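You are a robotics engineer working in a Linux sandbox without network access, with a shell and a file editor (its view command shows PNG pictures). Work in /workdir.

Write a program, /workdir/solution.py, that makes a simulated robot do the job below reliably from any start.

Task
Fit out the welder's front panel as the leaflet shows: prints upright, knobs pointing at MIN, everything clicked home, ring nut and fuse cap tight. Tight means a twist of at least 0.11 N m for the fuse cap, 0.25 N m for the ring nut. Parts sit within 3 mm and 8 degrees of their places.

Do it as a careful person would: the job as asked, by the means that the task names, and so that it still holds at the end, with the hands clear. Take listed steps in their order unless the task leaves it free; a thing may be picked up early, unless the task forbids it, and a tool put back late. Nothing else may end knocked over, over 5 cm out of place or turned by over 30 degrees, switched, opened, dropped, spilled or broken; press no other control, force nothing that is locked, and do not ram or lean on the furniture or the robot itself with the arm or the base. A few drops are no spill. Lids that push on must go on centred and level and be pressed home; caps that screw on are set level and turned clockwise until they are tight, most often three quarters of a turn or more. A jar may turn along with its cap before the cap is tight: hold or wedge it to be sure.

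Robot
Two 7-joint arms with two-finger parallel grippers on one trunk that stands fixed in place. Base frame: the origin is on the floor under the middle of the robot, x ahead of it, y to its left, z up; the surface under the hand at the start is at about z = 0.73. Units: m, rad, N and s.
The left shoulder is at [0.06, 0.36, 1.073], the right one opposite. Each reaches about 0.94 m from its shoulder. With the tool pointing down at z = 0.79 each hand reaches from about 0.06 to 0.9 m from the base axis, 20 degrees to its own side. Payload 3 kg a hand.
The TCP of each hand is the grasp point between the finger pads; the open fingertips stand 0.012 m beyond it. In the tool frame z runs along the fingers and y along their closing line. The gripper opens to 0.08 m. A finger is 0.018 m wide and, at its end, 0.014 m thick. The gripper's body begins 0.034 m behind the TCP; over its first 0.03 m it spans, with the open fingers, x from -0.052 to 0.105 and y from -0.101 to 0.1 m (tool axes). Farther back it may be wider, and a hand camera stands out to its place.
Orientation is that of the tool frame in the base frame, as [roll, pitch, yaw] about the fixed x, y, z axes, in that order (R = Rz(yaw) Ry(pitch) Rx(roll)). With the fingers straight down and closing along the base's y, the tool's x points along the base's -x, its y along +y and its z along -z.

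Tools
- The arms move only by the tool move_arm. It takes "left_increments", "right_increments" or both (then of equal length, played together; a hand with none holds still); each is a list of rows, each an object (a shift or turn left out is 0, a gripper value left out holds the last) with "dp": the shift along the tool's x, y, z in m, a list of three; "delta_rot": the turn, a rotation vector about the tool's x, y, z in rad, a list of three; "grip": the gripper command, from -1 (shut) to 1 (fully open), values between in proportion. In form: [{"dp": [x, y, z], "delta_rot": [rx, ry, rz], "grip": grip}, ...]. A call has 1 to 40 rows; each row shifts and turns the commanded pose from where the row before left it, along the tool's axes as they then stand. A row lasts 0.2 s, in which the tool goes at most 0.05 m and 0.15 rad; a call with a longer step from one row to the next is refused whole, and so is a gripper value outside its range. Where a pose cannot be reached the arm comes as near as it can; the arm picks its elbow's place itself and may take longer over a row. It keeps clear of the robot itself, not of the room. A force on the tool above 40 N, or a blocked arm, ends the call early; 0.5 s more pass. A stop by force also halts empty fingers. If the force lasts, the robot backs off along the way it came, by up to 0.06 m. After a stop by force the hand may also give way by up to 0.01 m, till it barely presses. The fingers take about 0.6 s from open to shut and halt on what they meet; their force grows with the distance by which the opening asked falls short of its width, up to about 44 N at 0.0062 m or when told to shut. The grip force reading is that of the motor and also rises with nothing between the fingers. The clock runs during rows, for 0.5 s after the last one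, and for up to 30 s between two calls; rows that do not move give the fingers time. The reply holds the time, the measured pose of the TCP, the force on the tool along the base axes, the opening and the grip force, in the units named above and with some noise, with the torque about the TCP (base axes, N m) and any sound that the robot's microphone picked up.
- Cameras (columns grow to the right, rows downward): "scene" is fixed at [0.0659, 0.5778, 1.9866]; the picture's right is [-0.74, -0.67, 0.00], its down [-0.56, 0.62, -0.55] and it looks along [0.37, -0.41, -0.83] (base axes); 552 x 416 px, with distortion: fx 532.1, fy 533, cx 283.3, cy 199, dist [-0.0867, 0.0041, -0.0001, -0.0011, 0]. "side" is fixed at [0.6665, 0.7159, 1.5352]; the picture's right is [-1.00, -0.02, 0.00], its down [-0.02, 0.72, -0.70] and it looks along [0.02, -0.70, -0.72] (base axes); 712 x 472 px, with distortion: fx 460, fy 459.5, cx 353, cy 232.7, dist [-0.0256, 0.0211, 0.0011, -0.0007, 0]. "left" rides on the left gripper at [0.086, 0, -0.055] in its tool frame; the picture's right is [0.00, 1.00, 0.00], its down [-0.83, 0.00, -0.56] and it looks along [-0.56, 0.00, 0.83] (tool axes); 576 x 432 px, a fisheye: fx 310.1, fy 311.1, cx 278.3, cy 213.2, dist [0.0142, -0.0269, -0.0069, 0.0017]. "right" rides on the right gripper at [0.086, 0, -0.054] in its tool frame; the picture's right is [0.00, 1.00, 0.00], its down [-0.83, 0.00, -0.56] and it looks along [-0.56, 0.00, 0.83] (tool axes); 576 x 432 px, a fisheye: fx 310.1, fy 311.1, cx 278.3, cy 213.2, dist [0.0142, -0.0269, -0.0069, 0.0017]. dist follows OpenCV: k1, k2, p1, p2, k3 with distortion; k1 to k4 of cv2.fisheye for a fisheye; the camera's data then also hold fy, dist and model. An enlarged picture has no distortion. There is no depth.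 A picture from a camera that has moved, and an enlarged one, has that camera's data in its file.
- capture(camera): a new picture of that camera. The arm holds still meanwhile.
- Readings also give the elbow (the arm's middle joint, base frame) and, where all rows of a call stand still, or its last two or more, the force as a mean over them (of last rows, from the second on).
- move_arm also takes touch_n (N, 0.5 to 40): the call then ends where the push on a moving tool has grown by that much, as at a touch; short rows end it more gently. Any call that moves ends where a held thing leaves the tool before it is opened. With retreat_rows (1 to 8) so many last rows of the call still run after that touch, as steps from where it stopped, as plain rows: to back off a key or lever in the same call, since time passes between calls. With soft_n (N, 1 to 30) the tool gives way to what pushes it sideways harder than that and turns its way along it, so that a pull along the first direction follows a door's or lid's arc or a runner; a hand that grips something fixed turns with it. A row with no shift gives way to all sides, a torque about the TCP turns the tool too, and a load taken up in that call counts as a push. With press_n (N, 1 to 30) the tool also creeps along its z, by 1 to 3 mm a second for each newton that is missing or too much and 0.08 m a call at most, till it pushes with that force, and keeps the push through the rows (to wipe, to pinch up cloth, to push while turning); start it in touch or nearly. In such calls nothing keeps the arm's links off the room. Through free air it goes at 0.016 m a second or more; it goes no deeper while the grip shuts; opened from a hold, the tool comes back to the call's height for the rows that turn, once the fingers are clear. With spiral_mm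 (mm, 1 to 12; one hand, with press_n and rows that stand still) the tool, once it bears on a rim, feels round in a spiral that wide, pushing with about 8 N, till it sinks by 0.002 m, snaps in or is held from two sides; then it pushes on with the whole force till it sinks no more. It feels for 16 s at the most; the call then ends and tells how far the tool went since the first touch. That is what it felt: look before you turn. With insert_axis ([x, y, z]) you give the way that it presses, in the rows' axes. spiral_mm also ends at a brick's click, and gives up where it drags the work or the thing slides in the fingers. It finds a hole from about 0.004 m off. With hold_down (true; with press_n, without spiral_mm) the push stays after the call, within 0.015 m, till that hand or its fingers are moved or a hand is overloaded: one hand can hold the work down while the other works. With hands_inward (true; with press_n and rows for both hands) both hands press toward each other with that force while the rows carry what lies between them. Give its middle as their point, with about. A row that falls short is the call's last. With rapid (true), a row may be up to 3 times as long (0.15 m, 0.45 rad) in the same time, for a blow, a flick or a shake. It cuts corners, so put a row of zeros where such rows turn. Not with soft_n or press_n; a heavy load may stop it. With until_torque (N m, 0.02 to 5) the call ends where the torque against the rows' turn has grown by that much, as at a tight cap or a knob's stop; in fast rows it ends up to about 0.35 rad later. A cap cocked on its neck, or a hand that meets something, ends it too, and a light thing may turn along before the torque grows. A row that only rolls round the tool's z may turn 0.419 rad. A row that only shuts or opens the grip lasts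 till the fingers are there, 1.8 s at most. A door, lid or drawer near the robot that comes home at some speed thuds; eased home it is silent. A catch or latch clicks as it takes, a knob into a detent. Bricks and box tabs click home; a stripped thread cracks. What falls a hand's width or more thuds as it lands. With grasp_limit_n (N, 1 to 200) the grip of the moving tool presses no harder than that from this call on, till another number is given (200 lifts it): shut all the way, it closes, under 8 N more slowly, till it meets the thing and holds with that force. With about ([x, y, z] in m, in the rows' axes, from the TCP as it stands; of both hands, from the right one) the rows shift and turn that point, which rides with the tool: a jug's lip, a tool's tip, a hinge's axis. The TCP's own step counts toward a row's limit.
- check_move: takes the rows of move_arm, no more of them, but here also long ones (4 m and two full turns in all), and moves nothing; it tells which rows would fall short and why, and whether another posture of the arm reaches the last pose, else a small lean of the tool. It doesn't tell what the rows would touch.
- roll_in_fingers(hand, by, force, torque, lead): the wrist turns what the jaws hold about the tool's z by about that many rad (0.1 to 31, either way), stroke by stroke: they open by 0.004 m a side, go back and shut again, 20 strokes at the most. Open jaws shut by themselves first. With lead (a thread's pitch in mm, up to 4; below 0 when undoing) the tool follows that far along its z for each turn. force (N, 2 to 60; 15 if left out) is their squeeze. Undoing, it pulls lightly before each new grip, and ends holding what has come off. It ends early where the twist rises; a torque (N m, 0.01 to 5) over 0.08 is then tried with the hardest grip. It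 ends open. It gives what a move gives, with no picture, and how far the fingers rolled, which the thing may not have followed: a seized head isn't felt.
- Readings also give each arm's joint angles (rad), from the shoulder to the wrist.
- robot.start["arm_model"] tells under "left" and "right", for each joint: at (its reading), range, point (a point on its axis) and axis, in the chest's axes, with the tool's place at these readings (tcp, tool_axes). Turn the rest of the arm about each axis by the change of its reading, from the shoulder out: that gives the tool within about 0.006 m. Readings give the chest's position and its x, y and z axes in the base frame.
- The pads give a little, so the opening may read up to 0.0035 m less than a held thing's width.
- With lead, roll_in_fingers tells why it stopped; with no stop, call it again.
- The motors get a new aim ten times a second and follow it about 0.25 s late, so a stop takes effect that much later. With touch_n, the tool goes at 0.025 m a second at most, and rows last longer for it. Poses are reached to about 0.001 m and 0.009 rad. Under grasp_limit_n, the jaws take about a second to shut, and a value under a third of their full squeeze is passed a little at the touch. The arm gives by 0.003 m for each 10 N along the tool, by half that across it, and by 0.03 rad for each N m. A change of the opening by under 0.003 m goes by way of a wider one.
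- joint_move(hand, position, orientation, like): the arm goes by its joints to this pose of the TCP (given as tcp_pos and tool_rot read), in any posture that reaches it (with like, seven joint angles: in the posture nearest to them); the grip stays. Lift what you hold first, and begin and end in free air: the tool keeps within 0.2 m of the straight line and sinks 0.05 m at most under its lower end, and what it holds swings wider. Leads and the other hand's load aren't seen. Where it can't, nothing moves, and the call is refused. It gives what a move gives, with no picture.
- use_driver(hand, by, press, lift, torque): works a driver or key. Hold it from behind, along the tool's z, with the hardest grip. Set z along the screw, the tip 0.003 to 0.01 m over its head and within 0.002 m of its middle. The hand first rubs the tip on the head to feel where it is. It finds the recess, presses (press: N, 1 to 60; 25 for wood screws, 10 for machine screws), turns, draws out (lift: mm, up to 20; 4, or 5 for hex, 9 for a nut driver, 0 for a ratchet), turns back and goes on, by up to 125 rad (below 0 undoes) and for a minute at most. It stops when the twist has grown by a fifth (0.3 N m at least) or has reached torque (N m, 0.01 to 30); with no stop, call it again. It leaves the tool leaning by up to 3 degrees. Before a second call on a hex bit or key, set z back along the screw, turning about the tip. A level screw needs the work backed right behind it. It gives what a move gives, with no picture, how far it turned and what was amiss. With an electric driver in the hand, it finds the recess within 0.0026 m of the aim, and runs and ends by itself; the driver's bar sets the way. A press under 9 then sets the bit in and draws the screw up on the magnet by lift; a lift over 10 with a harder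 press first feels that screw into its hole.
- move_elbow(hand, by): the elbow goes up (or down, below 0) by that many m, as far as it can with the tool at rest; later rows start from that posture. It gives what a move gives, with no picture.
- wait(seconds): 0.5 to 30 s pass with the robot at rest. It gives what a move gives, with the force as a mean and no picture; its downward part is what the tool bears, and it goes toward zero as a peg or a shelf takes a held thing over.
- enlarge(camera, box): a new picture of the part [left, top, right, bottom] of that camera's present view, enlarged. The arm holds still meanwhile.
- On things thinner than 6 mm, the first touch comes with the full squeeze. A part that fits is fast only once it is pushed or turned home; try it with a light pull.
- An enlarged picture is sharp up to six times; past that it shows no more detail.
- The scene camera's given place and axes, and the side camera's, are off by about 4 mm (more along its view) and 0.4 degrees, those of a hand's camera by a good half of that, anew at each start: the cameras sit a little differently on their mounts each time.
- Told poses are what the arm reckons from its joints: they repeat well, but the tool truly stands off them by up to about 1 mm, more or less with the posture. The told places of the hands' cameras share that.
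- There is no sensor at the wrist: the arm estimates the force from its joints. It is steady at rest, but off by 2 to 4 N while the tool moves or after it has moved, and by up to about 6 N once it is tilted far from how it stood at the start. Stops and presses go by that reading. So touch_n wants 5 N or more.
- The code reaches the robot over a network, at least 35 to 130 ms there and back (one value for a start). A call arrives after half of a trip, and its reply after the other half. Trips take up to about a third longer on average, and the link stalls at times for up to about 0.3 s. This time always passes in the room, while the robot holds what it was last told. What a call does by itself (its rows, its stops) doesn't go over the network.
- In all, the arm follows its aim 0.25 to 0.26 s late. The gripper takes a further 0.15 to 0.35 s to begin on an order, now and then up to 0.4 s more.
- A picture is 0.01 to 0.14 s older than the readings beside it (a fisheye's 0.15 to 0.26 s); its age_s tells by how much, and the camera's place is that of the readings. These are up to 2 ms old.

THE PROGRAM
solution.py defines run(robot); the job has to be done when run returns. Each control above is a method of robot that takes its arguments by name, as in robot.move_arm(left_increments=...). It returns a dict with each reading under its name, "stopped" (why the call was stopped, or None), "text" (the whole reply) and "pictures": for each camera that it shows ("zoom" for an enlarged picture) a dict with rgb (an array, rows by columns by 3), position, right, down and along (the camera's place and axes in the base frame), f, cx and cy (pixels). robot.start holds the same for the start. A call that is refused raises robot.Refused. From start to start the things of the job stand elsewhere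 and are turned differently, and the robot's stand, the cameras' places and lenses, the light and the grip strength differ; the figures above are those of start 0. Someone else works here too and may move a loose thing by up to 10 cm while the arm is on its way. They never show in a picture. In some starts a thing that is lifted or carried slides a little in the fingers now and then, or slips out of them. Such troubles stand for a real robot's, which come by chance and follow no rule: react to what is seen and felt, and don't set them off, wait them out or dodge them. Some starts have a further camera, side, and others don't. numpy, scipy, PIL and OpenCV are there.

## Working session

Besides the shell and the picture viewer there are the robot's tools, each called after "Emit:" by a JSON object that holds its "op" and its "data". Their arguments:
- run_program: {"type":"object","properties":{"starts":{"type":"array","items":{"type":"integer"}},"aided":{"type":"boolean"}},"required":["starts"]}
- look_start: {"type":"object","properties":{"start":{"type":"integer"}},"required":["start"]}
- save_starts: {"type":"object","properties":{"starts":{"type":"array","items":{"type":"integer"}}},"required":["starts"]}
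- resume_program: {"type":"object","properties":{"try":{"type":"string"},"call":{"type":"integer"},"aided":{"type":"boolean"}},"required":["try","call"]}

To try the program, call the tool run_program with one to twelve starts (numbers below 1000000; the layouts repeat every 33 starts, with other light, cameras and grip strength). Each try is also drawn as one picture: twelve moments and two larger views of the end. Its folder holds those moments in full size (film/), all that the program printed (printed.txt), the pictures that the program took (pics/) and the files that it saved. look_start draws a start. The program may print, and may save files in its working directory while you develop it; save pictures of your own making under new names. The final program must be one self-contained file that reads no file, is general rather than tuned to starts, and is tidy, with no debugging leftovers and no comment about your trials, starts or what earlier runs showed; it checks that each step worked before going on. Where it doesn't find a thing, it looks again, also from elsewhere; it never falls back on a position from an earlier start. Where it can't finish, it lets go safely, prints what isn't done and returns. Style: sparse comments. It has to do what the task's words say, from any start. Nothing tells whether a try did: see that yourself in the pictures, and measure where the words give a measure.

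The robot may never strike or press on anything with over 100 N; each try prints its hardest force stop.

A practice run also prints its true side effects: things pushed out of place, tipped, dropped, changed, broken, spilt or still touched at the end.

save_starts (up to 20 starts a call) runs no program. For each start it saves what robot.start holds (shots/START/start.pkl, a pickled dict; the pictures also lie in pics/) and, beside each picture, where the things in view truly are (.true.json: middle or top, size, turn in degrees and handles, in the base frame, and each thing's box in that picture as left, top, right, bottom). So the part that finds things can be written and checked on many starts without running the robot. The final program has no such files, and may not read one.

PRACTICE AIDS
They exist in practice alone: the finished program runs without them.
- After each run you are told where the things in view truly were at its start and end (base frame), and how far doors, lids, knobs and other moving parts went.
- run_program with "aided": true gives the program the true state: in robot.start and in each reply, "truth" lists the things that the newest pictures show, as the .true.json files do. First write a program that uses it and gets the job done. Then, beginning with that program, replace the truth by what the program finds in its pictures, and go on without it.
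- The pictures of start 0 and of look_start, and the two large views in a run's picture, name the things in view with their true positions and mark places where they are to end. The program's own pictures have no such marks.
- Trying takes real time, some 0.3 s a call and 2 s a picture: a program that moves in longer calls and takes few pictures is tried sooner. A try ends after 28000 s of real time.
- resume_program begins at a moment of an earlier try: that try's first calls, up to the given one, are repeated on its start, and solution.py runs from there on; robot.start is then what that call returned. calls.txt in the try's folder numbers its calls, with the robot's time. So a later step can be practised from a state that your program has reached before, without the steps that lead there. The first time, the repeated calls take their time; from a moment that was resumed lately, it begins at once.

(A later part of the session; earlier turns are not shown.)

```bash
cd /workdir; cat src/e_find.py
```

```text
# ---------------------------------------------------------------- finding the parts

LOOK_MARGIN = 0.022


def standing_out(views, bench, region):
    """For each cell, how surely something stands there on the mat, a board or the panel."""
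    ground = BENCH.points(0)[..., :2]
    reached = np.min([np.linalg.norm(ground - SHOULDER[name][:2], axis=-1) for name in HANDS], 0) < 0.95
    cells = np.argwhere(region & reached & (np.abs(ground[..., 1]) < 0.68) & bench.inside & ~bench.taken)
    where = tuple(cells.T)
    cluttered = grown(bench.foreign, 6 * MM) | grown(bench.jig, 3 * MM) & grown(~bench.panel, 8 * MM)
    kinds = np.where(cluttered, 2, bench.panel)[where]
    sure = np.zeros(BENCH.shape, np.float32)
    levels = np.array([9, 17, 25]) * MM
    total, weights = np.zeros((3, len(cells))), np.full((3, len(cells)), 0.1)
    for view in views:
        mat = likeness(view.tones, MAT, 0.12)
        board = likeness(view.tones, BOARD, 0.06) * (view.tones[..., 0] > -0.3)
        panel = np.maximum(likeness(view.tones, PANEL_FACE, 0.2), likeness(view.tones, (0, *NEUTRAL), 0.2))
        odd = 1 - np.minimum(2 * np.dstack([np.maximum(mat, board), panel]), 1)
        odd = np.dstack([odd[..., 0], np.maximum(odd[..., 1], view.changes), view.changes])
        for i, level in enumerate(levels):
            points = BENCH.at(cells, level)
            points[:, 2] += bench.floor[where]
            rays = view.position - points
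            steep = rays[:, 2] / np.linalg.norm(rays, axis=1)
            near = np.flatnonzero(steep > 0.65)
            columns, rows = np.round(view.project(points[near])).astype(int).T
            inside = (columns >= 0) & (columns < odd.shape[1]) & (rows >= 0) & (rows < odd.shape[0])
            near, rows, columns = near[inside], rows[inside], columns[inside]
            weight = steep[near] ** 4 * view.valid[rows, columns] * bench.in_sight(points[near], view.position)
            total[i, near] += weight * odd[rows, columns, kinds[near]]
            weights[i, near] += weight
    sure[where] = (total / weights).max(0)
    return sure


def sites_of(sure):
    """The middles of the things that stand out, the largest first."""
    solid_cells = opened(ndimage.binary_fill_holes(sure > 0.62), 6 * MM)
    depth = cv2.GaussianBlur(cv2.distanceTransform(np.uint8(solid_cells), cv2.DIST_L2, 5), (0, 0), 1)
    peaks = np.argwhere((depth == cv2.dilate(depth, disc_kernel(18 * MM))) & (depth > 1.0))
    sites = []
    for cell in sorted(peaks, key=lambda c: -depth[tuple(c)]):
        if all(np.linalg.norm(cell - other) > 1.2 * depth[tuple(other)] + 4 for other in sites):
            sites.append(cell)
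    return [BENCH.at(cell, 0)[:2] for cell in sites[:45]]


def best_views(views, point, bench, count):
    """Views that show the point well, from different sides."""
    ring = point + disc(0.03, 0, 8)
    worth = {}
    for view in views:
        ray = view.position - point
        shown = (view.resample(view.valid, ring[None])[1][0] & bench.in_sight(ring, view.position)).mean()
        if shown > 0.3:
            worth[view] = shown * ray[2] ** 2 / np.linalg.norm(ray) ** 4
    chosen = []
    while worth and len(chosen) < count:
        chosen.append(max(worth, key=worth.get))
        del worth[chosen[-1]]
    return chosen


def is_pocket(views, xy, bench):
    """Whether the dark patch there has one outline on a board's top from all sides."""
    points = Grid((xy[0] - 0.032, xy[0] + 0.032), (xy[1] - 0.032, xy[1] + 0.032), MM).points(BOARD_Z)
    board, blobs = ndimage.binary_erosion(bench.height(points, bench.boards), iterations=2, border_value=1), []
    for view in views:
        level, seen = view.resample(view.tones[..., 0], points)
        labels, _ = ndimage.label((level < 0.15) & seen & board)
        middle = labels[24:40, 24:40]
        blobs.append(labels == np.bincount(middle[middle > 0], minlength=2)[1:].argmax() + 1)
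    common = np.all(blobs, 0).sum()
    return len(views) > 2 and 0.6 * np.any(blobs, 0).sum() < common < 1800


class Guess:
    """A part in a pose, and how well some views bear that out."""

    def __init__(self, part, shape, pose, patches=None):
        self.part, self.shape, self.pose = part, shape, pose
        self.middle = apply(pose, shape.middle)
        self.views, self.credit = None, 8 if part.shape is FUSE else 1
        self.score, self.agreement, self.colour = 400, 0.6, 0.6
        if patches:
            self.score, self.agreement = total_score(patches, shape, pose), agreement(patches, shape, pose)
            score, area = np.mean([patch.colour_score(shape, pose) for patch in patches], 0)
            self.colour = self.agreement if shape.colour == "black" else (score + 4) / (area + 12)
        self.coloured = shape.colour not in ("black", "grey", "steel", "glint") and self.colour > 0.5
        self.upright = tilt_of(pose) < 0.01

    @property
    def worth(self):
        colour = max(self.colour, 0.3 if self.views else 0.01)
        return max(self.score, 1) * max(self.agreement, 0.01) * colour * self.credit * (1.5 if self.upright else 1)

    def overlaps(self, other):
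        return np.linalg.norm((self.middle - other.middle)[:2]) < 0.42 * (self.shape.radius + other.shape.radius)


def shows_colour(patches, shape, span=0.022):
    """Whether there is any of the shape's most telling material near the patches' middle."""
    half, span = patches[0].half, round(span / patches[0].cell)
    middle = slice(half - span, half + span)
    return max(np.maximum(p.evidence(shape.colour)[middle, middle], 0).sum() for p in patches) > 15


def upright_guesses(part, patches, xy, bench, span=10 * MM):
    guesses = []
    around = bench.height(xy + disc(0.02, 0, 8)[:, :2])
    for floor in (TABLE_Z, BOARD_Z, PANEL_Z):
        if np.abs(around - floor).min() > 8 * MM:
            continue
        for shape in {part.shape, part.head if floor == BOARD_Z else part.shape} - {FUSE}:
            pose = best_spin(patches, shape, search(patches, shape, xy, floor, False, span)[0])
            if agreement(patches, shape, pose) > 0.1:
                pose = refine(patches, shape, pose, freedoms_of(shape, pose, True), [1.5 * MM])
                guesses.append(Guess(part, shape, pose, patches))
    return guesses


def lying_guesses(part, patches, xy, bench, tries=1, span=10 * MM):
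    shape, floor = part.shape, float(np.percentile(bench.height(xy + disc(0.012, 0, 7)[:, :2]), 30))
    starts = []
    for pose in search(patches, shape, xy, floor, True, span):
        if len(starts) < tries and all(np.trace(pose[:3, :3].T @ other[:3, :3]) < 2.5 for other in starts):
            starts.append(pose)
    return [free_guess(part, patches, pose, [2 * MM]) for pose in starts]


def propped(guess, bench):
    """Whether anything next to the part could hold it up aslant."""
    lowest = apply(guess.pose, guess.shape.hull)[:, 2].min()
    ring = guess.middle + np.vstack([disc(2 * guess.shape.radius * share, 0) for share in (0.5, 0.85, 1.2)])
    return bench.height(ring).max() > lowest + 3.5 * MM or np.ptp(bench.height(ring[:20])) > 3 * MM


def can_rest(guess, bench):
    """Whether a pose that is not upright is one in which a part can lie."""
    tilt = tilt_of(guess.pose) / DEG
    return tilt > 6 and (60 < tilt < 120 or tilt > 168 or propped(guess, bench))


def free_guess(part, patches, pose, fine):
    shape = part.shape

    def sunk(trial):
        return 3 * (max(TABLE_Z - apply(trial, shape.hull)[:, 2].min(), 0) / MM) ** 2

    for step in fine:
        pose = best_spin(patches, shape, pose)
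        pose = refine(patches, shape, pose, freedoms_of(shape, pose, False), [step], sunk)
    return Guess(part, shape, pose, patches)


def plausible(guess, bench):
    """Only a part that has been in trouble can lie on the panel, and then not on what is mounted there."""
    part = guess.part
    if part.mounted or not bench.height(guess.middle, bench.panel):
        return not part.mounted
    in_place = np.linalg.norm((part.target(bench.pose)[:3, 3] - guess.middle)[:2]) < 0.012
    return in_place or part.troubles and not bench.height(guess.middle, bench.taken)


def share_out(guesses):
    """One guess for each part, no two in one place, that explain the most together."""
    places = []
    for guess in sorted((g for g in guesses if g.agreement > 0.15), key=lambda g: -g.worth):
        place = next((place for first, place in places if guess.overlaps(first)), None)
        if place is None:
            places.append((guess, place := {}))
        place.setdefault(guess.part, guess)
    parts = list(dict.fromkeys(part for _, place in places for part in place))
    gains = [[math.log1p(place[part].worth / 5) if part in place else 0 for _, place in places] for part in parts]
    pairs = zip(*linear_sum_assignment(np.reshape(gains, (len(parts), len(places))), maximize=True))
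    return {parts[i]: places[j][1][parts[i]] for i, j in pairs if parts[i] in places[j][1]}


def guess_places(parts, views, bench, region):
    """Guesses where the parts are, from wide views."""
    sites, guesses = [], []
    for xy in sites_of(standing_out(views, bench, region)):
        point = np.r_[xy, bench.height(xy) + 14 * MM]
        best = best_views(views, point, bench, 4)
        if best:
            patches = [Patch(view, frame(point), 0.055, 1.25 * MM, bench) for view in best]
            pocket = bench.height(xy, bench.boards) and is_pocket(best, xy, bench)
            guesses += [guess for part in parts if shows_colour(patches, part.shape)
                        for guess in upright_guesses(part, patches, xy, bench) if guess.coloured or not pocket]
            sites += [] if pocket else [(xy, patches)]
    sure = [guess for guess in share_out(guesses).values() if guess.agreement > 0.4 and guess.colour > 0.5]
    sites = [site for site in sites
             if not any(g.coloured and np.linalg.norm(g.middle[:2] - site[0]) < g.shape.radius for g in sure)]
    for part in [part for part in parts if part not in [guess.part for guess in sure]]:
        for coloured in (True, False):
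            found = [guess for xy, patches in sites if shows_colour(patches, part.shape) == coloured
                     for guess in lying_guesses(part, patches, xy, bench) if tilt_of(guess.pose) > 6 * DEG]
            guesses += found
            if any(guess.agreement > 0.5 and guess.coloured for guess in found):
                break
    return guesses


def comb_jig(part, views, bench):
    """Guesses from all over the panel and its jig, where dark parts do not stand out."""
    guesses = []
    for point in apply(bench.pose, corners(np.arange(-3, 4) * 0.05, np.arange(-2, 3) * 0.05, (0.012,))):
        patches = [Patch(view, frame(point), 0.08, 1.25 * MM, bench) for view in views]
        guesses += upright_guesses(part, patches, point[:2], bench, 0.03)
        guesses += lying_guesses(part, patches, point[:2], bench, span=0.03)
    return guesses


def fine_patches(parts, views, point, bench):
    radii = [part.shape.radius for part in parts]
    cell = 0.25 * MM if min(radii) < 0.0165 else 0.45 * MM
    return [Patch(view, frame(point), max(radii) + LOOK_MARGIN, cell, bench) for view in views]


def fuse_in_board(part, views, xy, bench):
    """The likeliest places round xy of a fuse that stands in a board's hole."""
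    patches = [Patch(view, frame(np.r_[xy, BOARD_Z + 6 * MM]), 0.135, 0.4 * MM) for view in views]
    span, pose, guesses = patches[0].half - 55, resting(FUSE_IN_HOLE, np.eye(3), xy, BOARD_Z), []
    places = np.dstack(np.indices((2 * span + 1,) * 2)[::-1] - span) * patches[0].cell + xy
    scores = sum(patch.scores_around(FUSE_IN_HOLE, pose, span) for patch in patches)
    bare = [cv2.blur(likeness(p.tones, BOARD, 0.12) * (p.tones[..., 0] > 0), (55, 55)) for p in patches]
    scores[(np.median(bare, 0)[55:-55, 55:-55] < 0.5) | ~bench.height(places, bench.boards)] = -np.inf
    while len(guesses) < 3 and np.isfinite(scores.max()):
        place = places[np.unravel_index(scores.argmax(), scores.shape)]
        found = shifted(pose, np.r_[place - xy, 0])
        fine = fine_patches([part], views, apply(found, FUSE_IN_HOLE.middle), bench)
        guesses.append(upright_guess(part, FUSE_IN_HOLE, fine, found))
        scores[np.linalg.norm(places - place, axis=-1) < 0.018] = -np.inf
    return guesses


def glinting_points(views, xy, reach, bench, count):
    """Points over the bench at which all the views show a glint."""
    grid = Grid((xy[0] - reach, xy[0] + reach), (xy[1] - reach, xy[1] + reach), 1.5 * MM)
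    levels = TABLE_Z + np.arange(3, 76, 2) * MM
    maps = []
    for view in views:
        cell = np.linalg.norm(view.position - np.r_[xy, BOARD_Z]) / view.focal[0]
        spots = np.clip(glints(view.tones, cell), 0, 4)
        maps.append(cv2.GaussianBlur((spots + 1) * view.changes if view.earlier else spots, (0, 0), 1.5 * MM / cell))
    shown = [[np.prod(view.resample(spots, grid.points(z)), 0) for view, spots in zip(views, maps)] for z in levels]
    over = levels[:, None, None] - bench.height(grid.points(0))
    shown = np.sqrt(shown).mean(1) * (over > -4 * MM) * (over < 0.036)
    peaks = np.argwhere((shown == ndimage.maximum_filter(shown, 7)) & (shown > 0.5))
    return [grid.at(peak[1:], levels[peak[0]]) for peak in sorted(peaks, key=lambda p: -shown[tuple(p)])[:count]]


def loose_fuse(part, views, xy, reach, bench):
    """The likeliest poses round xy of a fuse that lies, leans or stands free, found from one of its caps."""
    rotations = [yawed(a) @ turn([tilt * DEG, 0, 0]) for tilt in range(0, 91, 15)
                 for a in np.linspace(0, 2 * math.pi, 1 + int(30 * math.sin(tilt * DEG)), endpoint=False)]
    rough, guesses = [], []
    for point in glinting_points(views, xy, reach, bench, round(300 * reach)):
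        patches = [Patch(view, frame(point), 0.065, 0.7 * MM, bench) for view in views]
        poses = [frame(point - 0.03 * rotation[:, 2], rotation) for rotation in rotations]
        poses.sort(key=lambda pose: -total_score(patches, FUSE, pose) * (pose[2, 3] > TABLE_Z - 3 * MM))
        guess = max((free_guess(part, patches, pose, [2 * MM]) for pose in poses[:1 if reach > 0.1 else 4]),
                    key=lambda guess: guess.score)
        # An edge of the jig looks like a rod too, but it goes on past the ends.
        beyond = [total_score(patches, FUSE, guess.pose @ frame((0, 0, step))) for step in (-0.027, 0.027)]
        rough.append((guess, np.clip(1.15 - max(beyond) / max(guess.score, 1), 0, 1)))
    for guess, share in sorted(rough, key=lambda entry: -entry[0].score * entry[1])[:3]:
        fine = fine_patches([part], views, guess.middle, bench)
        guess = free_guess(part, fine, guess.pose, (1.5 * MM, 0.6 * MM))
        guess.score *= share
        guess.agreement = guess.colour = guess.score / 200 - 0.25
        guesses.append(guess)
    return guesses


def in_place_guess(part, patches, bench):
    """The best pose of the part on its way into its own place."""
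    shape, target = FUSE_IN_HOLDER if part.shape is FUSE else part.head, part.target(bench.pose)
    poses = [best_spin(patches, shape, raised(target, height)) for height in np.linspace(0, part.entry - part.seat, 6)]
    pose = max(poses, key=lambda pose: total_score(patches, shape, pose))
    pose = refine(patches, shape, pose, [np.eye(6)[2], *freedoms_of(shape, pose, True)], [1.5 * MM, 0.6 * MM],
                  lambda trial: 20 * max(np.abs(trial - pose)[:3, 3].max() / MM - 3, 0) ** 2)
    return Guess(part, shape, pose, patches)


def close_guesses(parts, views, xy, bench, hints):
    """The best poses near xy for each of the parts, from enlarged views."""
    plane = frame(np.r_[xy, np.median(bench.height(xy + disc(0.012, 0, 7)[:, :2])) + 14 * MM])
    reach = max(part.shape.radius for part in parts) + LOOK_MARGIN + 0.01
    cell = 0.4 * MM if parts[0].shape is FUSE else MM
    coarse = [Patch(view, plane, reach, cell, bench) for view in views]
    fine = fine_patches(parts, views, plane[:3, 3], bench)
    guesses = [leaning_instead(upright_guess(part, rough.shape, fine, rough.pose), fine, bench)
               for part in parts for rough in upright_guesses(part, coarse, xy, bench)]
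    guesses += [in_place_guess(part, fine, bench) for part in parts
                if np.linalg.norm(part.target(bench.pose)[:2, 3] - xy) < 0.015]
    best = max(guesses, key=lambda guess: guess.score, default=None)
    plain = best and (best.coloured and min(best.agreement, best.colour) > 0.55 and not parts[0].troubles
                      or best.shape is FUSE_IN_HOLE and best.agreement > 0.3)
    for part in [] if plain else parts:
        if part.shape is FUSE:
            guesses += loose_fuse(part, views, xy, 0.035, bench)
            continue
        rough = lying_guesses(part, coarse, xy, bench, 4)
        rough += [free_guess(part, coarse, pose, [2 * MM]) for pose in hints.get(part, [])]
        rough.sort(key=lambda guess: -guess.score * (1 if can_rest(guess, bench) else 0.8))
        found = [free_guess(part, fine, guess.pose, (1.5 * MM, 0.6 * MM)) for guess in rough[:2]]
        guesses += [guess for guess in found if tilt_of(guess.pose) > 6 * DEG]
    guesses = [guess for guess in guesses if guess.agreement > (0.16 if guess.coloured else 0.3)
               and np.linalg.norm(guess.middle[:2] - xy) < 0.025]
    for guess in guesses:
        guess.views = views
        guess.credit *= 3 * (guess.score / max(other.score for other in guesses)) ** 6
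        guess.credit *= 1 if guess.upright or guess.shape is FUSE or can_rest(guess, bench) else 0.5
        if "ink" in guess.shape.materials:
            score, area = np.mean([patch.ink_score(guess.shape, guess.pose) for patch in fine], 0)
            guess.credit *= np.clip((score + 2) / (area + 2), 0.25, 1)
    return guesses


def upright_guess(part, shape, patches, pose):
    pose = best_spin(patches, shape, pose)
    return Guess(part, shape, refine(patches, shape, pose, freedoms_of(shape, pose, True), [0.7 * MM]), patches)


def leaning_instead(guess, patches, bench):
    """The guess, or a better one in which the part leans or hangs on an edge next to it."""
    shape = guess.shape
    if shape is not guess.part.shape or not propped(guess, bench):
        return guess
    others = [free_guess(guess.part, patches, raised(guess.pose, lift), (2 * MM, 0.7 * MM)) for lift in (0, 6 * MM)]
    other = max(others, key=lambda other: other.score)
    if tilt_of(other.pose) < 6 * DEG:
        if other.middle[2] - guess.middle[2] < 3 * MM:
            return guess
        pose = frame(other.middle - shape.middle, yawed(lean_and_yaw(other.pose[:3, :3])[1]))
        other = upright_guess(guess.part, shape, patches, pose)
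    return other if other.score > 1.04 * guess.score else guess


def print_turn(shape, pose, views, most=45):
    """How far the print on top of an upright round part is turned from the pose, within so many degrees."""
    marks = [(name, points * MM) for name, points in shape.parts[-1][2]
             if name in ("white", "ink", "black") and not np.ptp(points[:, 2])]
    grid, angles = Grid((-0.015, 0.015), (-0.015, 0.015), 0.2 * MM), np.arange(-most, most + 1) * DEG
    points = grid.points(marks[0][1][0, 2])
    radii = np.linalg.norm(points[..., :2], axis=-1)

    def detail(image):
        return cv2.GaussianBlur(image, (0, 0), 1) - cv2.GaussianBlur(image, (0, 0), 6)

    images, scores = [], []
    for view in views:
        logs = np.log(view.rgb + np.float32(10))
        image, seen = view.resample(-logs.max(2) if marks[0][0] == "black" else logs.min(2), apply(pose, points))
        images.append(detail(image) * seen * (radii < 12.5 * MM))
    for angle in angles:
        drawn = np.zeros(grid.shape, np.float32)
        for _, outline in marks:
            grid.fill(drawn, outline @ yawed(angle).T, 1)
        drawn = (detail(drawn) * (radii < 10.5 * MM))[15:-15, 15:-15]
        scores.append(sum(cv2.matchTemplate(image, drawn, cv2.TM_CCORR).max() for image in images)
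                      / np.square(drawn).sum())
    return angles[ndimage.gaussian_filter1d(scores, 2, mode="nearest").argmax()]
```

```bash
cd /workdir; cat src/f_plan.py; cat dev/x4.py
```

```text
# ---------------------------------------------------------------- room and reach

def box_surface(x, y, z, step):
    axes = [np.linspace(low, high, math.ceil((high - low) / step) + 1) for low, high in (x, y, z)]
    points = np.stack(np.meshgrid(*axes, indexing="ij"), -1)
    outer = np.ones(points.shape[:3], bool)
    outer[1:-1, 1:-1, 1:-1] = False
    return points[outer] * MM


# Boxes in the tool frame (mm); a finger's y counts from its pad.
FINGER_BOXES = [((-9, 9), (0, 14), (3, 12)), ((-9.5, 9.5), (0, 17), (-7, -2)), ((-10, 10), (3, 23), (-17, -12)),
                ((-11, 11), (3, 28), (-30, -22))]
BODY_BOXES = [((-31, 31), (-101, 101), (-100, -34)), ((-52, 115), (-18, 18), (-85, -45)),
              ((-50, 50), (-50, 50), (-260, -100))]
FINGER = np.vstack([box_surface(*box, 5) for box in FINGER_BOXES])
BODY = np.vstack([box_surface(*box, step) for box, step in zip(BODY_BOXES, (17, 17, 34))])
HAND_CORNERS = np.vstack([corners(*box) for box in FINGER_BOXES + BODY_BOXES]) * MM
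JOINT_BALL = np.vstack([disc(0.14, 0, 12), disc(0.11, -0.045, 10), disc(0.05, -0.068, 5)])
PAD = corners((-9, 9), (0,), (-7, 12)) * MM
# From tight to roomy: the fingers' gap beside the part, the margins round fingers and body, and the cost.
FITS = [(2 * MM, 0, 0, 10), (2 * MM, 0, 5 * MM, 4), (3.5 * MM, 2 * MM, 8 * MM, 1), (6 * MM, 6 * MM, 14 * MM, 0)]
UPPER_ARM, FOREARM = 0.327, 0.393
THREAD_SLACK = 6 * DEG


class Posture:
    """The arm at some tool poses, with its elbow at the highest."""

    def __init__(self, name, poses):
        along, up = poses[:, :3, 2], np.array([0, 0, 1])
        flange = poses[:, :3, 3] - 0.207 * along - SHOULDER[name]
        forearm, rolls = flange * (1, 1, 0), []
        for _ in range(3):
            radial = unit(forearm - along * (forearm * along).sum(-1, keepdims=True))
            rolls.append(np.arctan2(-(radial * poses[:, :3, 1]).sum(-1), -(radial * poses[:, :3, 0]).sum(-1)))
            wrist = flange - 0.088 * radial
            span, level = np.linalg.norm(wrist, axis=-1, keepdims=True), unit(wrist * (1, 1, 0))
            rise = np.arcsin(wrist[:, 2:] / span)
            slope = rise - corner_angle(FOREARM, span, UPPER_ARM)
            forearm = level * np.cos(slope) + up * np.sin(slope)
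        rise += corner_angle(UPPER_ARM, span, FOREARM)
        self.wrist = SHOULDER[name] + wrist
        self.elbow = SHOULDER[name] + UPPER_ARM * (level * np.cos(rise) + up * np.sin(rise))
        self.spare = UPPER_ARM + FOREARM - 0.006 - span[:, 0]
        self.unfolded = np.linalg.norm(wrist[:, :2], axis=-1) - 0.215
        self.bend = (along * (level * np.sin(slope) - up * np.cos(slope))).sum(-1)
        self.swivel = np.arctan2((along * np.cross(up, level)).sum(-1), self.bend)
        self.yaw = wrap(rolls[0] + SIDE[name] * 45 * DEG)
        self.roll = self.yaw + wrap(rolls[-1] - rolls[0])


def corner_angle(a, b, opposite):
    return np.arccos(np.clip((a * a + b * b - opposite * opposite) / (2 * a * b), -1, 1))


def strain(name, poses):
    """How awkward each tool pose is for the arm.

    It is infinite out of reach, too near the shoulder, past the last joint's stop and where the wrist would flip."""
    arm = Posture(name, poses)
    margins = np.array([arm.spare / 0.02, arm.unfolded / 0.1, (arm.bend - 0.1) / 0.35])
    cost = (1, 3, 3) @ np.clip(1 - margins, 0, 1) ** 2 + (arm.roll / (140 * DEG)) ** 6 + arm.swivel ** 2
    possible = (margins > 0).all(0) & (np.abs(arm.roll) < 155 * DEG) & (np.abs(arm.yaw) < 165 * DEG)
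    return np.where(possible, cost, np.inf)


class Room:
    """Where a hand fits, among the bench's things and the given parts."""

    def __init__(self, bench, parts):
        self.bench, self.heights, self.widened = bench, np.maximum(bench.floor, heights_of(parts)), {}

    def over(self, points, margin):
        """The least height of each set of points over what is under them or within the margin."""
        if margin not in self.widened:
            self.widened[margin] = cv2.dilate(self.heights, disc_kernel(2 * margin))
        return (points[..., 2] - self.bench.height(points, self.widened[margin])).min(-1)

    def clearance(self, name, poses, openings, margin, berth):
        axes, places = poses[:, :3, :3].transpose(0, 2, 1), poses[:, None, :3, 3]
        aside = axes[:, None, 1] * np.reshape(openings, (-1, 1, 1)) / 2
        fingers = np.concatenate([FINGER @ axes + aside, FINGER * (1, -1, 1) @ axes - aside], 1) + places
        arm = Posture(name, poses)
        links = np.hstack([arm.wrist[:, None] + JOINT_BALL, arm.elbow[:, None] + 1.3 * JOINT_BALL])
        return np.min([self.over(fingers, margin), self.over(BODY @ axes + places, berth) - berth / 2,
                       self.over(links, berth + 0.01) - berth / 2], 0)

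    def fit(self, name, poses, widths, lift):
        """For each tool pose its cost (infinite where it will not do) and the opening there is room for."""
        effort, widths = strain(name, poses), np.broadcast_to(widths, len(poses))
        costs, openings = np.full(len(poses), np.inf), np.zeros(len(poses))
        left = np.flatnonzero(np.isfinite(effort))
        for gap, margin, berth, cost in FITS:
            if len(left):
                left = left[self.clearance(name, poses[left], widths[left] + 2 * gap, margin, berth) > lift]
                costs[left], openings[left] = effort[left] + cost, widths[left] + 2 * gap
        return costs, openings

    def free_spots(self, count):
        """Clear places on the mat that both hands reach easily."""
        points = BENCH.points(TABLE_Z)
        bare = np.uint8((self.heights < TABLE_Z + 2 * MM) & self.bench.inside)
        worth = np.minimum(cv2.distanceTransform(bare, cv2.DIST_L2, 5) * BENCH.cell, 0.09)
        worth -= 0.15 * np.linalg.norm(points[..., :2] - (0.45, 0), axis=-1) + (points[..., 0] < 0.37)
        spots = []
        for _ in range(count):
            spots.append(points[np.unravel_index(worth.argmax(), worth.shape)][:2])
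            worth[np.linalg.norm(points[..., :2] - spots[-1], axis=-1) < 0.07] = -2
        return spots


# ---------------------------------------------------------------- holds

class Plan:
    """One arm takes a part with a hold (the tool's pose in the part's frame) and sets it down at goal."""

    def __init__(self, cost, hand, hold, width, opening, goal=None, release=None, final=False):
        self.cost, self.hand, self.hold, self.width, self.opening = cost, hand, hold, width, opening
        self.grip, self.goal, self.release, self.final = hold, goal, release, final


def azimuths(shape):
    return np.arange(0, 360, 90 if shape.square else 10) * DEG


def width_profile(shape, azimuth):
    """Heights along the shape, and its width at each between fingers that come from that side."""
    levels = np.arange(0.25 * MM, shape.hull[:, 2].max(), 0.5 * MM)
    widths = np.zeros(len(levels))
    for body in shape.bodies:
        inside = (levels > body[:, 2].min()) & (levels < body[:, 2].max())
        widths[inside] = np.maximum(widths[inside], np.ptp(body @ yawed(azimuth)[:, 1]))
    return levels, widths


def mounting_plans(part, room, panels):
    """Ways to take an upright part straight to its place."""
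    holds, widths, pitches = [], [], []
    for azimuth in azimuths(part.shape):
        width = np.interp(part.tip + 2 * MM, *width_profile(part.shape, azimuth))
        for pitch in [0] if part.thread else range(-50, 51, 10):
            rotation = yawed(azimuth) @ turn([0, pitch * DEG, 0]) @ DOWN
            holds.append(frame((0, 0, part.tip - (PAD @ rotation[2]).min()), rotation))
            widths.append(width)
            pitches.append(pitch)
    holds, widths, pitches = np.array(holds), np.array(widths), np.array(pitches)
    plans = []
    for hand in HANDS:
        places = part.target(panels[hand]) @ holds
        if part.thread:
            places = places @ frame(rotation=yawed(THREAD_SLACK))
        taking, openings = room.fit(hand, part.pose @ holds, widths, 0.2 * MM)
        setting, releases = room.fit(hand, places, widths, 0.2 * MM)
        for i in np.flatnonzero(np.isfinite(taking)):
            j = i if part.shape.turned else np.where(pitches == pitches[i], setting, np.inf).argmin()
            if np.isfinite(setting[j]) and pitches[j] == pitches[i]:
                cost = taking[i] + setting[j] + (pitches[i] / 18) ** 2 + widths[i] / 0.1
                # A pad on a knob's raised pointer would turn the knob.
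                cost += 3 * ("knob" in part.name and abs(holds[i][:3, 1] @ TO_MIN[:, 0]) > 0.7)
                plans.append(Plan(cost, hand, holds[i], widths[i], openings[i], places[j] @ inverse(holds[i]),
                                  releases[j], True))
    return plans


def fuse_plans(part, room, panels):
    """Ways to take a fuse that lies on its side aslant by one end, and to start it into its holder."""
    axis, plans = part.pose[:3, 2], []
    aside = unit(np.cross(axis, (0, 0, 1)))
    for hand, end, flip, pitch in itertools.product(HANDS, (1, -1), (0, math.pi), np.array([40, 45, 50]) * DEG):
        upward = np.column_stack([np.cross(aside, axis), end * aside, end * axis])
        lying = frame(part.middle - upward @ FUSE.middle, upward)
        rotation = turn([0, pitch, 0]) @ DOWN @ yawed(flip)
        pad = PAD @ rotation.T
        hold = frame((-2.4 * MM, 0, 27 * MM) - pad[pad[:, 0].argmin()] * (1, 0, 1), rotation)
        short = max(22 * MM - apply(hold, PAD)[:, 2].min(), 0)
        goals = np.array([raised(part.target(panels[hand]), short) @ frame(rotation=yawed(a)) for a in azimuths(FUSE)])
        taking, openings = room.fit(hand, np.array([lying @ hold]), 6 * MM, -2 * MM)
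        setting, releases = room.fit(hand, goals @ hold, 6 * MM, -2 * MM)
        best = setting.argmin()
        if np.isfinite(taking[0] + setting[best]):
            plan = Plan(taking[0] + setting[best], hand, hold, 6 * MM, openings[0], goals[best], releases[best], True)
            plan.grip = inverse(part.pose) @ lying @ hold
            plans.append(plan)
    return plans


def side_grips(shape, azimuth):
    """Holds from that side across the shape's axis, in a frame turned that way: pose, width and cost."""
    levels, widths = width_profile(shape, azimuth)
    lengths = width_profile(shape, azimuth + 90 * DEG)[1] if shape.square else np.full(len(levels), MM)
    columns, rows = np.nonzero(np.abs(np.arange(-24, 25, 2) * MM)[:, None] < lengths / 2)
    touchable = np.column_stack([(columns - 12) * 2 * MM, 0 * rows, levels[rows]])
    reach = math.ceil(lengths.max() / (8 * MM)) + 1
    places = corners(np.arange(-reach, reach + 1) * 4 * MM, (0,), np.arange(-0.008, levels[-1] + 0.01, 0.002))
    hull, heights = shape.hull @ yawed(azimuth), levels - places[:, 2:]
    for pitch in np.arange(-180, 180, 5) * DEG:
        rotation = turn([0, pitch, 0]) @ DOWN
        extent = corners((-9, 9), (0,), (-20, 12)) @ rotation[2] * MM
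        width = (widths * ((heights > extent.min() - 1.5 * MM) & (heights < extent.max() + 1.5 * MM))).max(1)
        x, _, z = np.moveaxis((touchable - places[:, None]) @ rotation, -1, 0)
        held = (np.abs(x) < 7 * MM) & (np.abs(z - 2 * MM) < 8 * MM) & (widths[rows] > width[:, None] - 0.8 * MM)
        contact = held.sum(1) / (4 if shape.square else 1)
        deep = (hull @ rotation[:, 2]).min() - places @ rotation[:, 2] < -30 * MM
        for i in np.flatnonzero((contact >= 5) & ~deep):
            off_pad = np.hypot(x[i, held[i]].mean(), z[i, held[i]].mean() - 3 * MM) / (7 * MM)
            off_axis = touchable[held[i], 0].mean() / (10 * MM)
            yield frame(places[i], rotation), width[i], 12 / contact[i] + off_pad ** 2 + off_axis ** 2


def side_tilt(shape, azimuth):
    """The tilt (about the y of a frame turned by azimuth) at which the shape rests on its side."""
    hull, tilts = shape.hull @ yawed(azimuth), np.arange(70, 111) * DEG
    return tilts[((shape.middle - hull) @ [np.sin(tilts), 0 * tilts, np.cos(tilts)]).max(0).argmin()]


def ways_down(shape, azimuth, standing):
    """Such tilts from which the shape settles upright, or else on its side; each with its cost."""
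    if standing:
        hull = shape.hull @ yawed(azimuth)
        tipping = math.atan2(hull[hull[:, 2] < 0.1 * MM, 0].max(), 1.25 * shape.middle[2])
        return [(tilt, 3 * (tilt / tipping) ** 2 + abs(tilt)) for tilt in np.arange(-35, 36, 5) * DEG
                if abs(tilt) < 0.6 * tipping]
    rest = side_tilt(shape, azimuth)
    return [(side * (rest + off), 12 + 8 * abs(off)) for side in (-1, 1) for off in np.arange(-10, 16, 5) * DEG]


def best_tilt(shape, azimuth, hold, ways):
    """The cheapest of the ways down that keeps the hand off the table, and its cost."""
    tilts, costs = np.array(ways).T
    ups = np.array([np.sin(tilts), 0 * tilts, np.cos(tilts)])
    spare = (apply(hold, HAND_CORNERS) @ ups).min(0) - (shape.hull @ yawed(azimuth) @ ups).min(0)
    lean = np.arccos(np.clip(-hold[:3, 2] @ ups, -1, 1))
    costs = np.where(spare > 2 * MM, costs + (lean / (45 * DEG)) ** 2 + np.clip(1 - spare / (6 * MM), 0, 1), np.inf)
    return tilts[costs.argmin()], costs.min()


@functools.cache
def carrying_holds(shape, standing):
    """Holds in which the shape can be set down: poses, widths, costs and its rotations when down."""
    holds = []
    for azimuth in azimuths(shape):
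        if shape.square or not azimuth:
            ways = ways_down(shape, azimuth, standing)
            grips = [(*grip, *best_tilt(shape, azimuth, grip[0], ways)) for grip in side_grips(shape, azimuth)]
        turned = frame(rotation=yawed(azimuth))
        holds += [(turned @ pose, width, cost + extra, turn([0, -tilt, 0]) @ yawed(-azimuth))
                  for pose, width, cost, tilt, extra in grips if extra < np.inf]
    return [np.array(column) for column in zip(*holds)]


def lean_costs(poses):
    """What it costs to take a part with the tool in each of these poses; infinite if it leans too far."""
    down, slope = -poses[:, 2, 2], poses[:, 2, 1]
    costs = (np.arccos(np.clip(down, -1, 1)) / (45 * DEG)) ** 2 + (slope / 0.2) ** 2
    return np.where((down > 0.49) & (np.abs(slope) < 0.45), costs, np.inf)


def regrip_costs(shape, goals, room):
    """How hard it will be to stand up a part that lies at each of the goals, which differ only in place and yaw."""
    holds, widths, costs, _ = carrying_holds(shape, True)
    poses, efforts = goals[0] @ holds, [np.full(len(goals), 15.0)]
    spare = (poses[:, 2, :3] @ HAND_CORNERS.T).min(1) + poses[:, 2, 3] - TABLE_Z
    costs = np.where(spare > 1.5 * MM, costs + lean_costs(poses) - np.minimum(spare / (2 * MM), 3), np.inf)
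    while len(efforts) < 10 and np.isfinite(costs.min()):
        i = costs.argmin()
        efforts += [room.fit(hand, goals @ holds[i], widths[i], MM)[0] for hand in HANDS]
        costs[(holds[:, :3, :3] * holds[i, :3, :3]).sum((1, 2)) > 2.9] = np.inf
    return np.min(efforts, 0)


def places_on_mat(shape, rotation, spots):
    return np.array([resting(shape, yawed(yaw * DEG) @ rotation, spot, TABLE_Z)
                     for spot in spots for yaw in range(0, 360, 15)])


def set_down(plan, shape, rotation, room, spots):
    """Completes the plan with a place on the mat; returns whether there is one."""
    goals = places_on_mat(shape, rotation, spots)
    costs, releases = room.fit(plan.hand, goals @ plan.hold, np.ptp(shape.hull @ plan.hold[:3, 1]), MM)
    costs += np.repeat(np.arange(len(spots)), 24) * 0.5
    if abs(rotation[2, 2]) < 0.7:
        sinking = side_tilt(shape, math.atan2(rotation[2, 1], rotation[2, 0])) - tilt_of(rotation)
        settled = turn(unit(np.cross((0, 0, 1), rotation[:, 2])) * sinking) @ rotation
        lying = places_on_mat(shape, settled, spots)
        costs += ndimage.uniform_filter1d(regrip_costs(shape, lying, room).reshape(-1, 24), 3, mode="wrap").ravel()
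    best = costs.argmin()
    plan.goal, plan.release, plan.cost = goals[best], releases[best], plan.cost + costs[best]
    return np.isfinite(costs[best])


def staging_plans(part, room, standing, skews=(0,), count=5):
    """Ways to bring a part to a free place on the mat, upright or else on its side.

    skews: angles by which the fingers may meet a flat-sided part, which then turns between them."""
    holds, widths, costs, rotations = carrying_holds(part.shape, standing)
    costs = costs + lean_costs(part.pose @ holds)
    usable = np.flatnonzero(np.isfinite(costs))
    source = np.tile(usable, len(skews))
    grips = holds[source]
    grips[:, :3, :3] = np.concatenate([yawed(skew * DEG) @ holds[usable, :3, :3] for skew in skews])
    costs = costs[source] + (np.repeat(skews, len(usable)) / 13) ** 2
    poses, spots, plans = part.pose @ grips, room.free_spots(2 if standing else 3), []
    for hand in HANDS:
        rough = costs + strain(hand, poses)
        order, found = rough.argsort()[:np.isfinite(rough).sum()], []
        for chunk in np.split(order, range(250, len(order), 250))[:120 * bool(len(order))]:
            if len(found) > count and min(found)[0] < rough[chunk[0]] + 1:
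                break
            across = ((part.shape.hull - grips[chunk, None, :3, 3]) * grips[chunk, None, :3, 1]).sum(-1)
            taking, openings = room.fit(hand, poses[chunk], np.minimum(2 * np.abs(across).max(1), 0.068), MM)
            found += [entry for entry in zip(costs[chunk] + taking, chunk, openings) if entry[0] < np.inf]
        taken = []
        for cost, i, opening in sorted(found):
            if len(taken) < count and all(np.trace(grips[i][:3, :3].T @ other) < 2.93 for other in taken):
                taken.append(grips[i][:3, :3])
                plan = Plan(cost + 2, hand, holds[source[i]], widths[source[i]], opening)
                plan.grip = grips[i]
                plans += [plan] if set_down(plan, part.shape, rotations[source[i]], room, spots) else []
    return plans


def pinching_plans(part, room, count=3):
    """Ways to lift a part out of a tight place just as it lies, and to set it down in the open."""
    hull, yaws = apply(part.pose, part.shape.hull) - part.middle, np.arange(0, 360, 10) * DEG
    spans = np.array([np.ptp(hull @ yawed(yaw)[:, 1]) for yaw in yaws])
    skews = (spans - ndimage.minimum_filter1d(spans, 5, mode="wrap")) / (2 * MM)
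    plans, base = [], 13 if tilt_of(part.pose) < 115 * DEG else 22
    for hand in HANDS:
        outward, options = unit((part.middle - SHOULDER[hand]) * (1, 1, 0)), []
        leans = [np.cross(outward, (0, 0, out)) + side * outward
                 for out in (0, 15, -15, 22, 30) for side in (0, -12, 12)]
        for (yaw, skew), lean in itertools.product(zip(yaws, skews), leans):
            rotation = turn(lean * DEG) @ yawed(yaw) @ DOWN
            across = hull @ rotation[:, 1]
            cost = base + skew + lean @ lean / 400 + (rotation[2, 1] / 0.2) ** 2
            for aside, depth in itertools.product((0, -5, 5), (8, 5, 2)):
                place = part.middle + rotation @ (aside * MM, (across.max() + across.min()) / 2, (depth - 12) * MM)
                options.append((frame(place, rotation), np.ptp(across), cost + abs(aside) / 2 + 12 / depth))
        poses, widths, costs = (np.array(column) for column in zip(*options))
        taking, openings = room.fit(hand, poses, widths, 0.5 * MM)
        costs += taking
        for _ in range(count):
            i = costs.argmin()
            plan = Plan(costs[i], hand, inverse(part.pose) @ poses[i], widths[i], openings[i])
            if np.isfinite(plan.cost) and set_down(plan, part.shape, part.pose[:3, :3], room, room.free_spots(3)):
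                plans.append(plan)
            costs[poses[:, :3, 1] @ poses[i, :3, 1] > 0.95] = np.inf
    return plans


def plans_for(part, room, panels, failures=()):
    """Yields ways to bring the part to its place, or nearer to that, the best first.

    failures: the hands and tool poses with which taking it has not worked."""
    tilt, movable, plans = tilt_of(part.pose), part.shape is not FUSE, []
    kinds = [(0, tilt < (0.01 if movable else 45 * DEG), lambda: mounting_plans(part, room, panels)),
             (0, tilt > 20 * DEG and not movable, lambda: fuse_plans(part, room, panels)),
             (3.5, movable, lambda: staging_plans(part, room, True)),
             (9, part.shape.square, lambda: staging_plans(part, room, True, (-30, -20, -10, 10, 20, 30))),
             (14, movable and tilt > 40 * DEG, lambda: staging_plans(part, room, False)),
             (14, movable or tilt > 45 * DEG, lambda: pinching_plans(part, room))]
    for least, possible, more in kinds:
        while plans and plans[0].cost < least:
            yield plans.pop(0)
        for plan in more() if possible else []:
            grip = part.pose @ plan.grip
            plan.cost += 6 * sum(hand == plan.hand and np.abs((grip - pose) * (1, 1, 1, 20)).max() < 0.3
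                                 for hand, pose in failures)
            plan.cost += 30 * (part.just_moved and not plan.final and abs(tilt_of(plan.goal) - tilt) < 30 * DEG)
            plans.append(plan)
        plans.sort(key=lambda plan: plan.cost)
    yield from plans

# ---- fuse drops: data for the change search; and the cap's print
_carry, _handle, _fit = Job.carry, Job.handle, Job.fit_parts
def fit_parts(self):
    self.rng = np.random.default_rng(int(self.robot.start['pictures']['scene']['rgb'].sum())); self.drops = 0; self.ref = None
    for p in self.parts:
        if p.name not in ('fuse', 'fuse cap'): p.skip = True
    return _fit(self)
Job.fit_parts = fit_parts
_choose = Job.choose
def choose(self, part):
    if part.shape is FUSE and self.drops < 4:
        xy = (part.middle[:2] + part.target(self.panel)[:2, 3]) / 2
        self.ref = xy, self.views_of(self.use(self.nearer_hand(xy)), np.r_[xy, BOARD_Z], (0.33, 0.38), 3, 0.15)
        log('REF', xy)
    return _choose(self, part)
Job.choose = choose
def carry(self, arm, part, goal):
    if part.shape is FUSE and self.drops < 4:
        self.drops += 1
        path = path_through(arm.name, [arm.pose, *self.route(arm.name, arm.pose, goal, self.room())], 0.03)
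        k = int(self.rng.integers(1, len(path)))
        if k > 2: arm.move(*path[1:k - 1], leeway=(self.bench.left if arm.name == 'left' else -self.bench.right) - 0.105)
        rows = Arm.rows([arm.pose] + path[max(k - 1, 1):k + 2]) or [{}]
        rows[0]['grip'] = grip_for(arm.opening + 0.014)
        arm.send(rows); arm.rest(); arm.shut(200)
        log('DROP', part.name, arm.pose[:3, 3])
        self.dropped = True
        self.check_held(arm, part)
    return _carry(self, arm, part, goal)
Job.carry = carry
def handle(self, part):
    if getattr(self, 'dropped', False):
        self.dropped = False
        xy, before = self.ref
        arm = self.use(before[0].arm.name); TRUTH.pop('panel fuse', None)
        for view in before:
            self.travel(arm, view.tool, self.room(), pause=2); arm.settle(view.tool); self.zoom(arm, np.r_[xy, BOARD_Z], 0.15)
        t = _truth(part); log('AGAIN', t)
        if t is None: self.wide_view(arm); t = _truth(part); log('WIDE', t)
        if t is None: part.skip = True; return
        self.guesses = [g for g in self.guesses if g.part is not part]
        self.guesses.append(Guess(part, FUSE, frame(np.array(t['centre']) - turn([1.5, 0, 0]) @ FUSE.middle, turn([1.5, 0, 0])))); self.assign()
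    if part.shape is FUSE and part.troubles > self.drops + 1: part.skip = True; return
    if part.shape is FUSE: part.troubles = min(part.troubles, 4) 
    return _handle(self, part)
Job.handle = handle
_straight = Job.is_straight
def is_straight(self, arm, part, most=6.5):
    ok = _straight(self, arm, part, most)
    return ok and (part.troubles > 0 or self.rng.random() < 0.5)
Job.is_straight = is_straight
```

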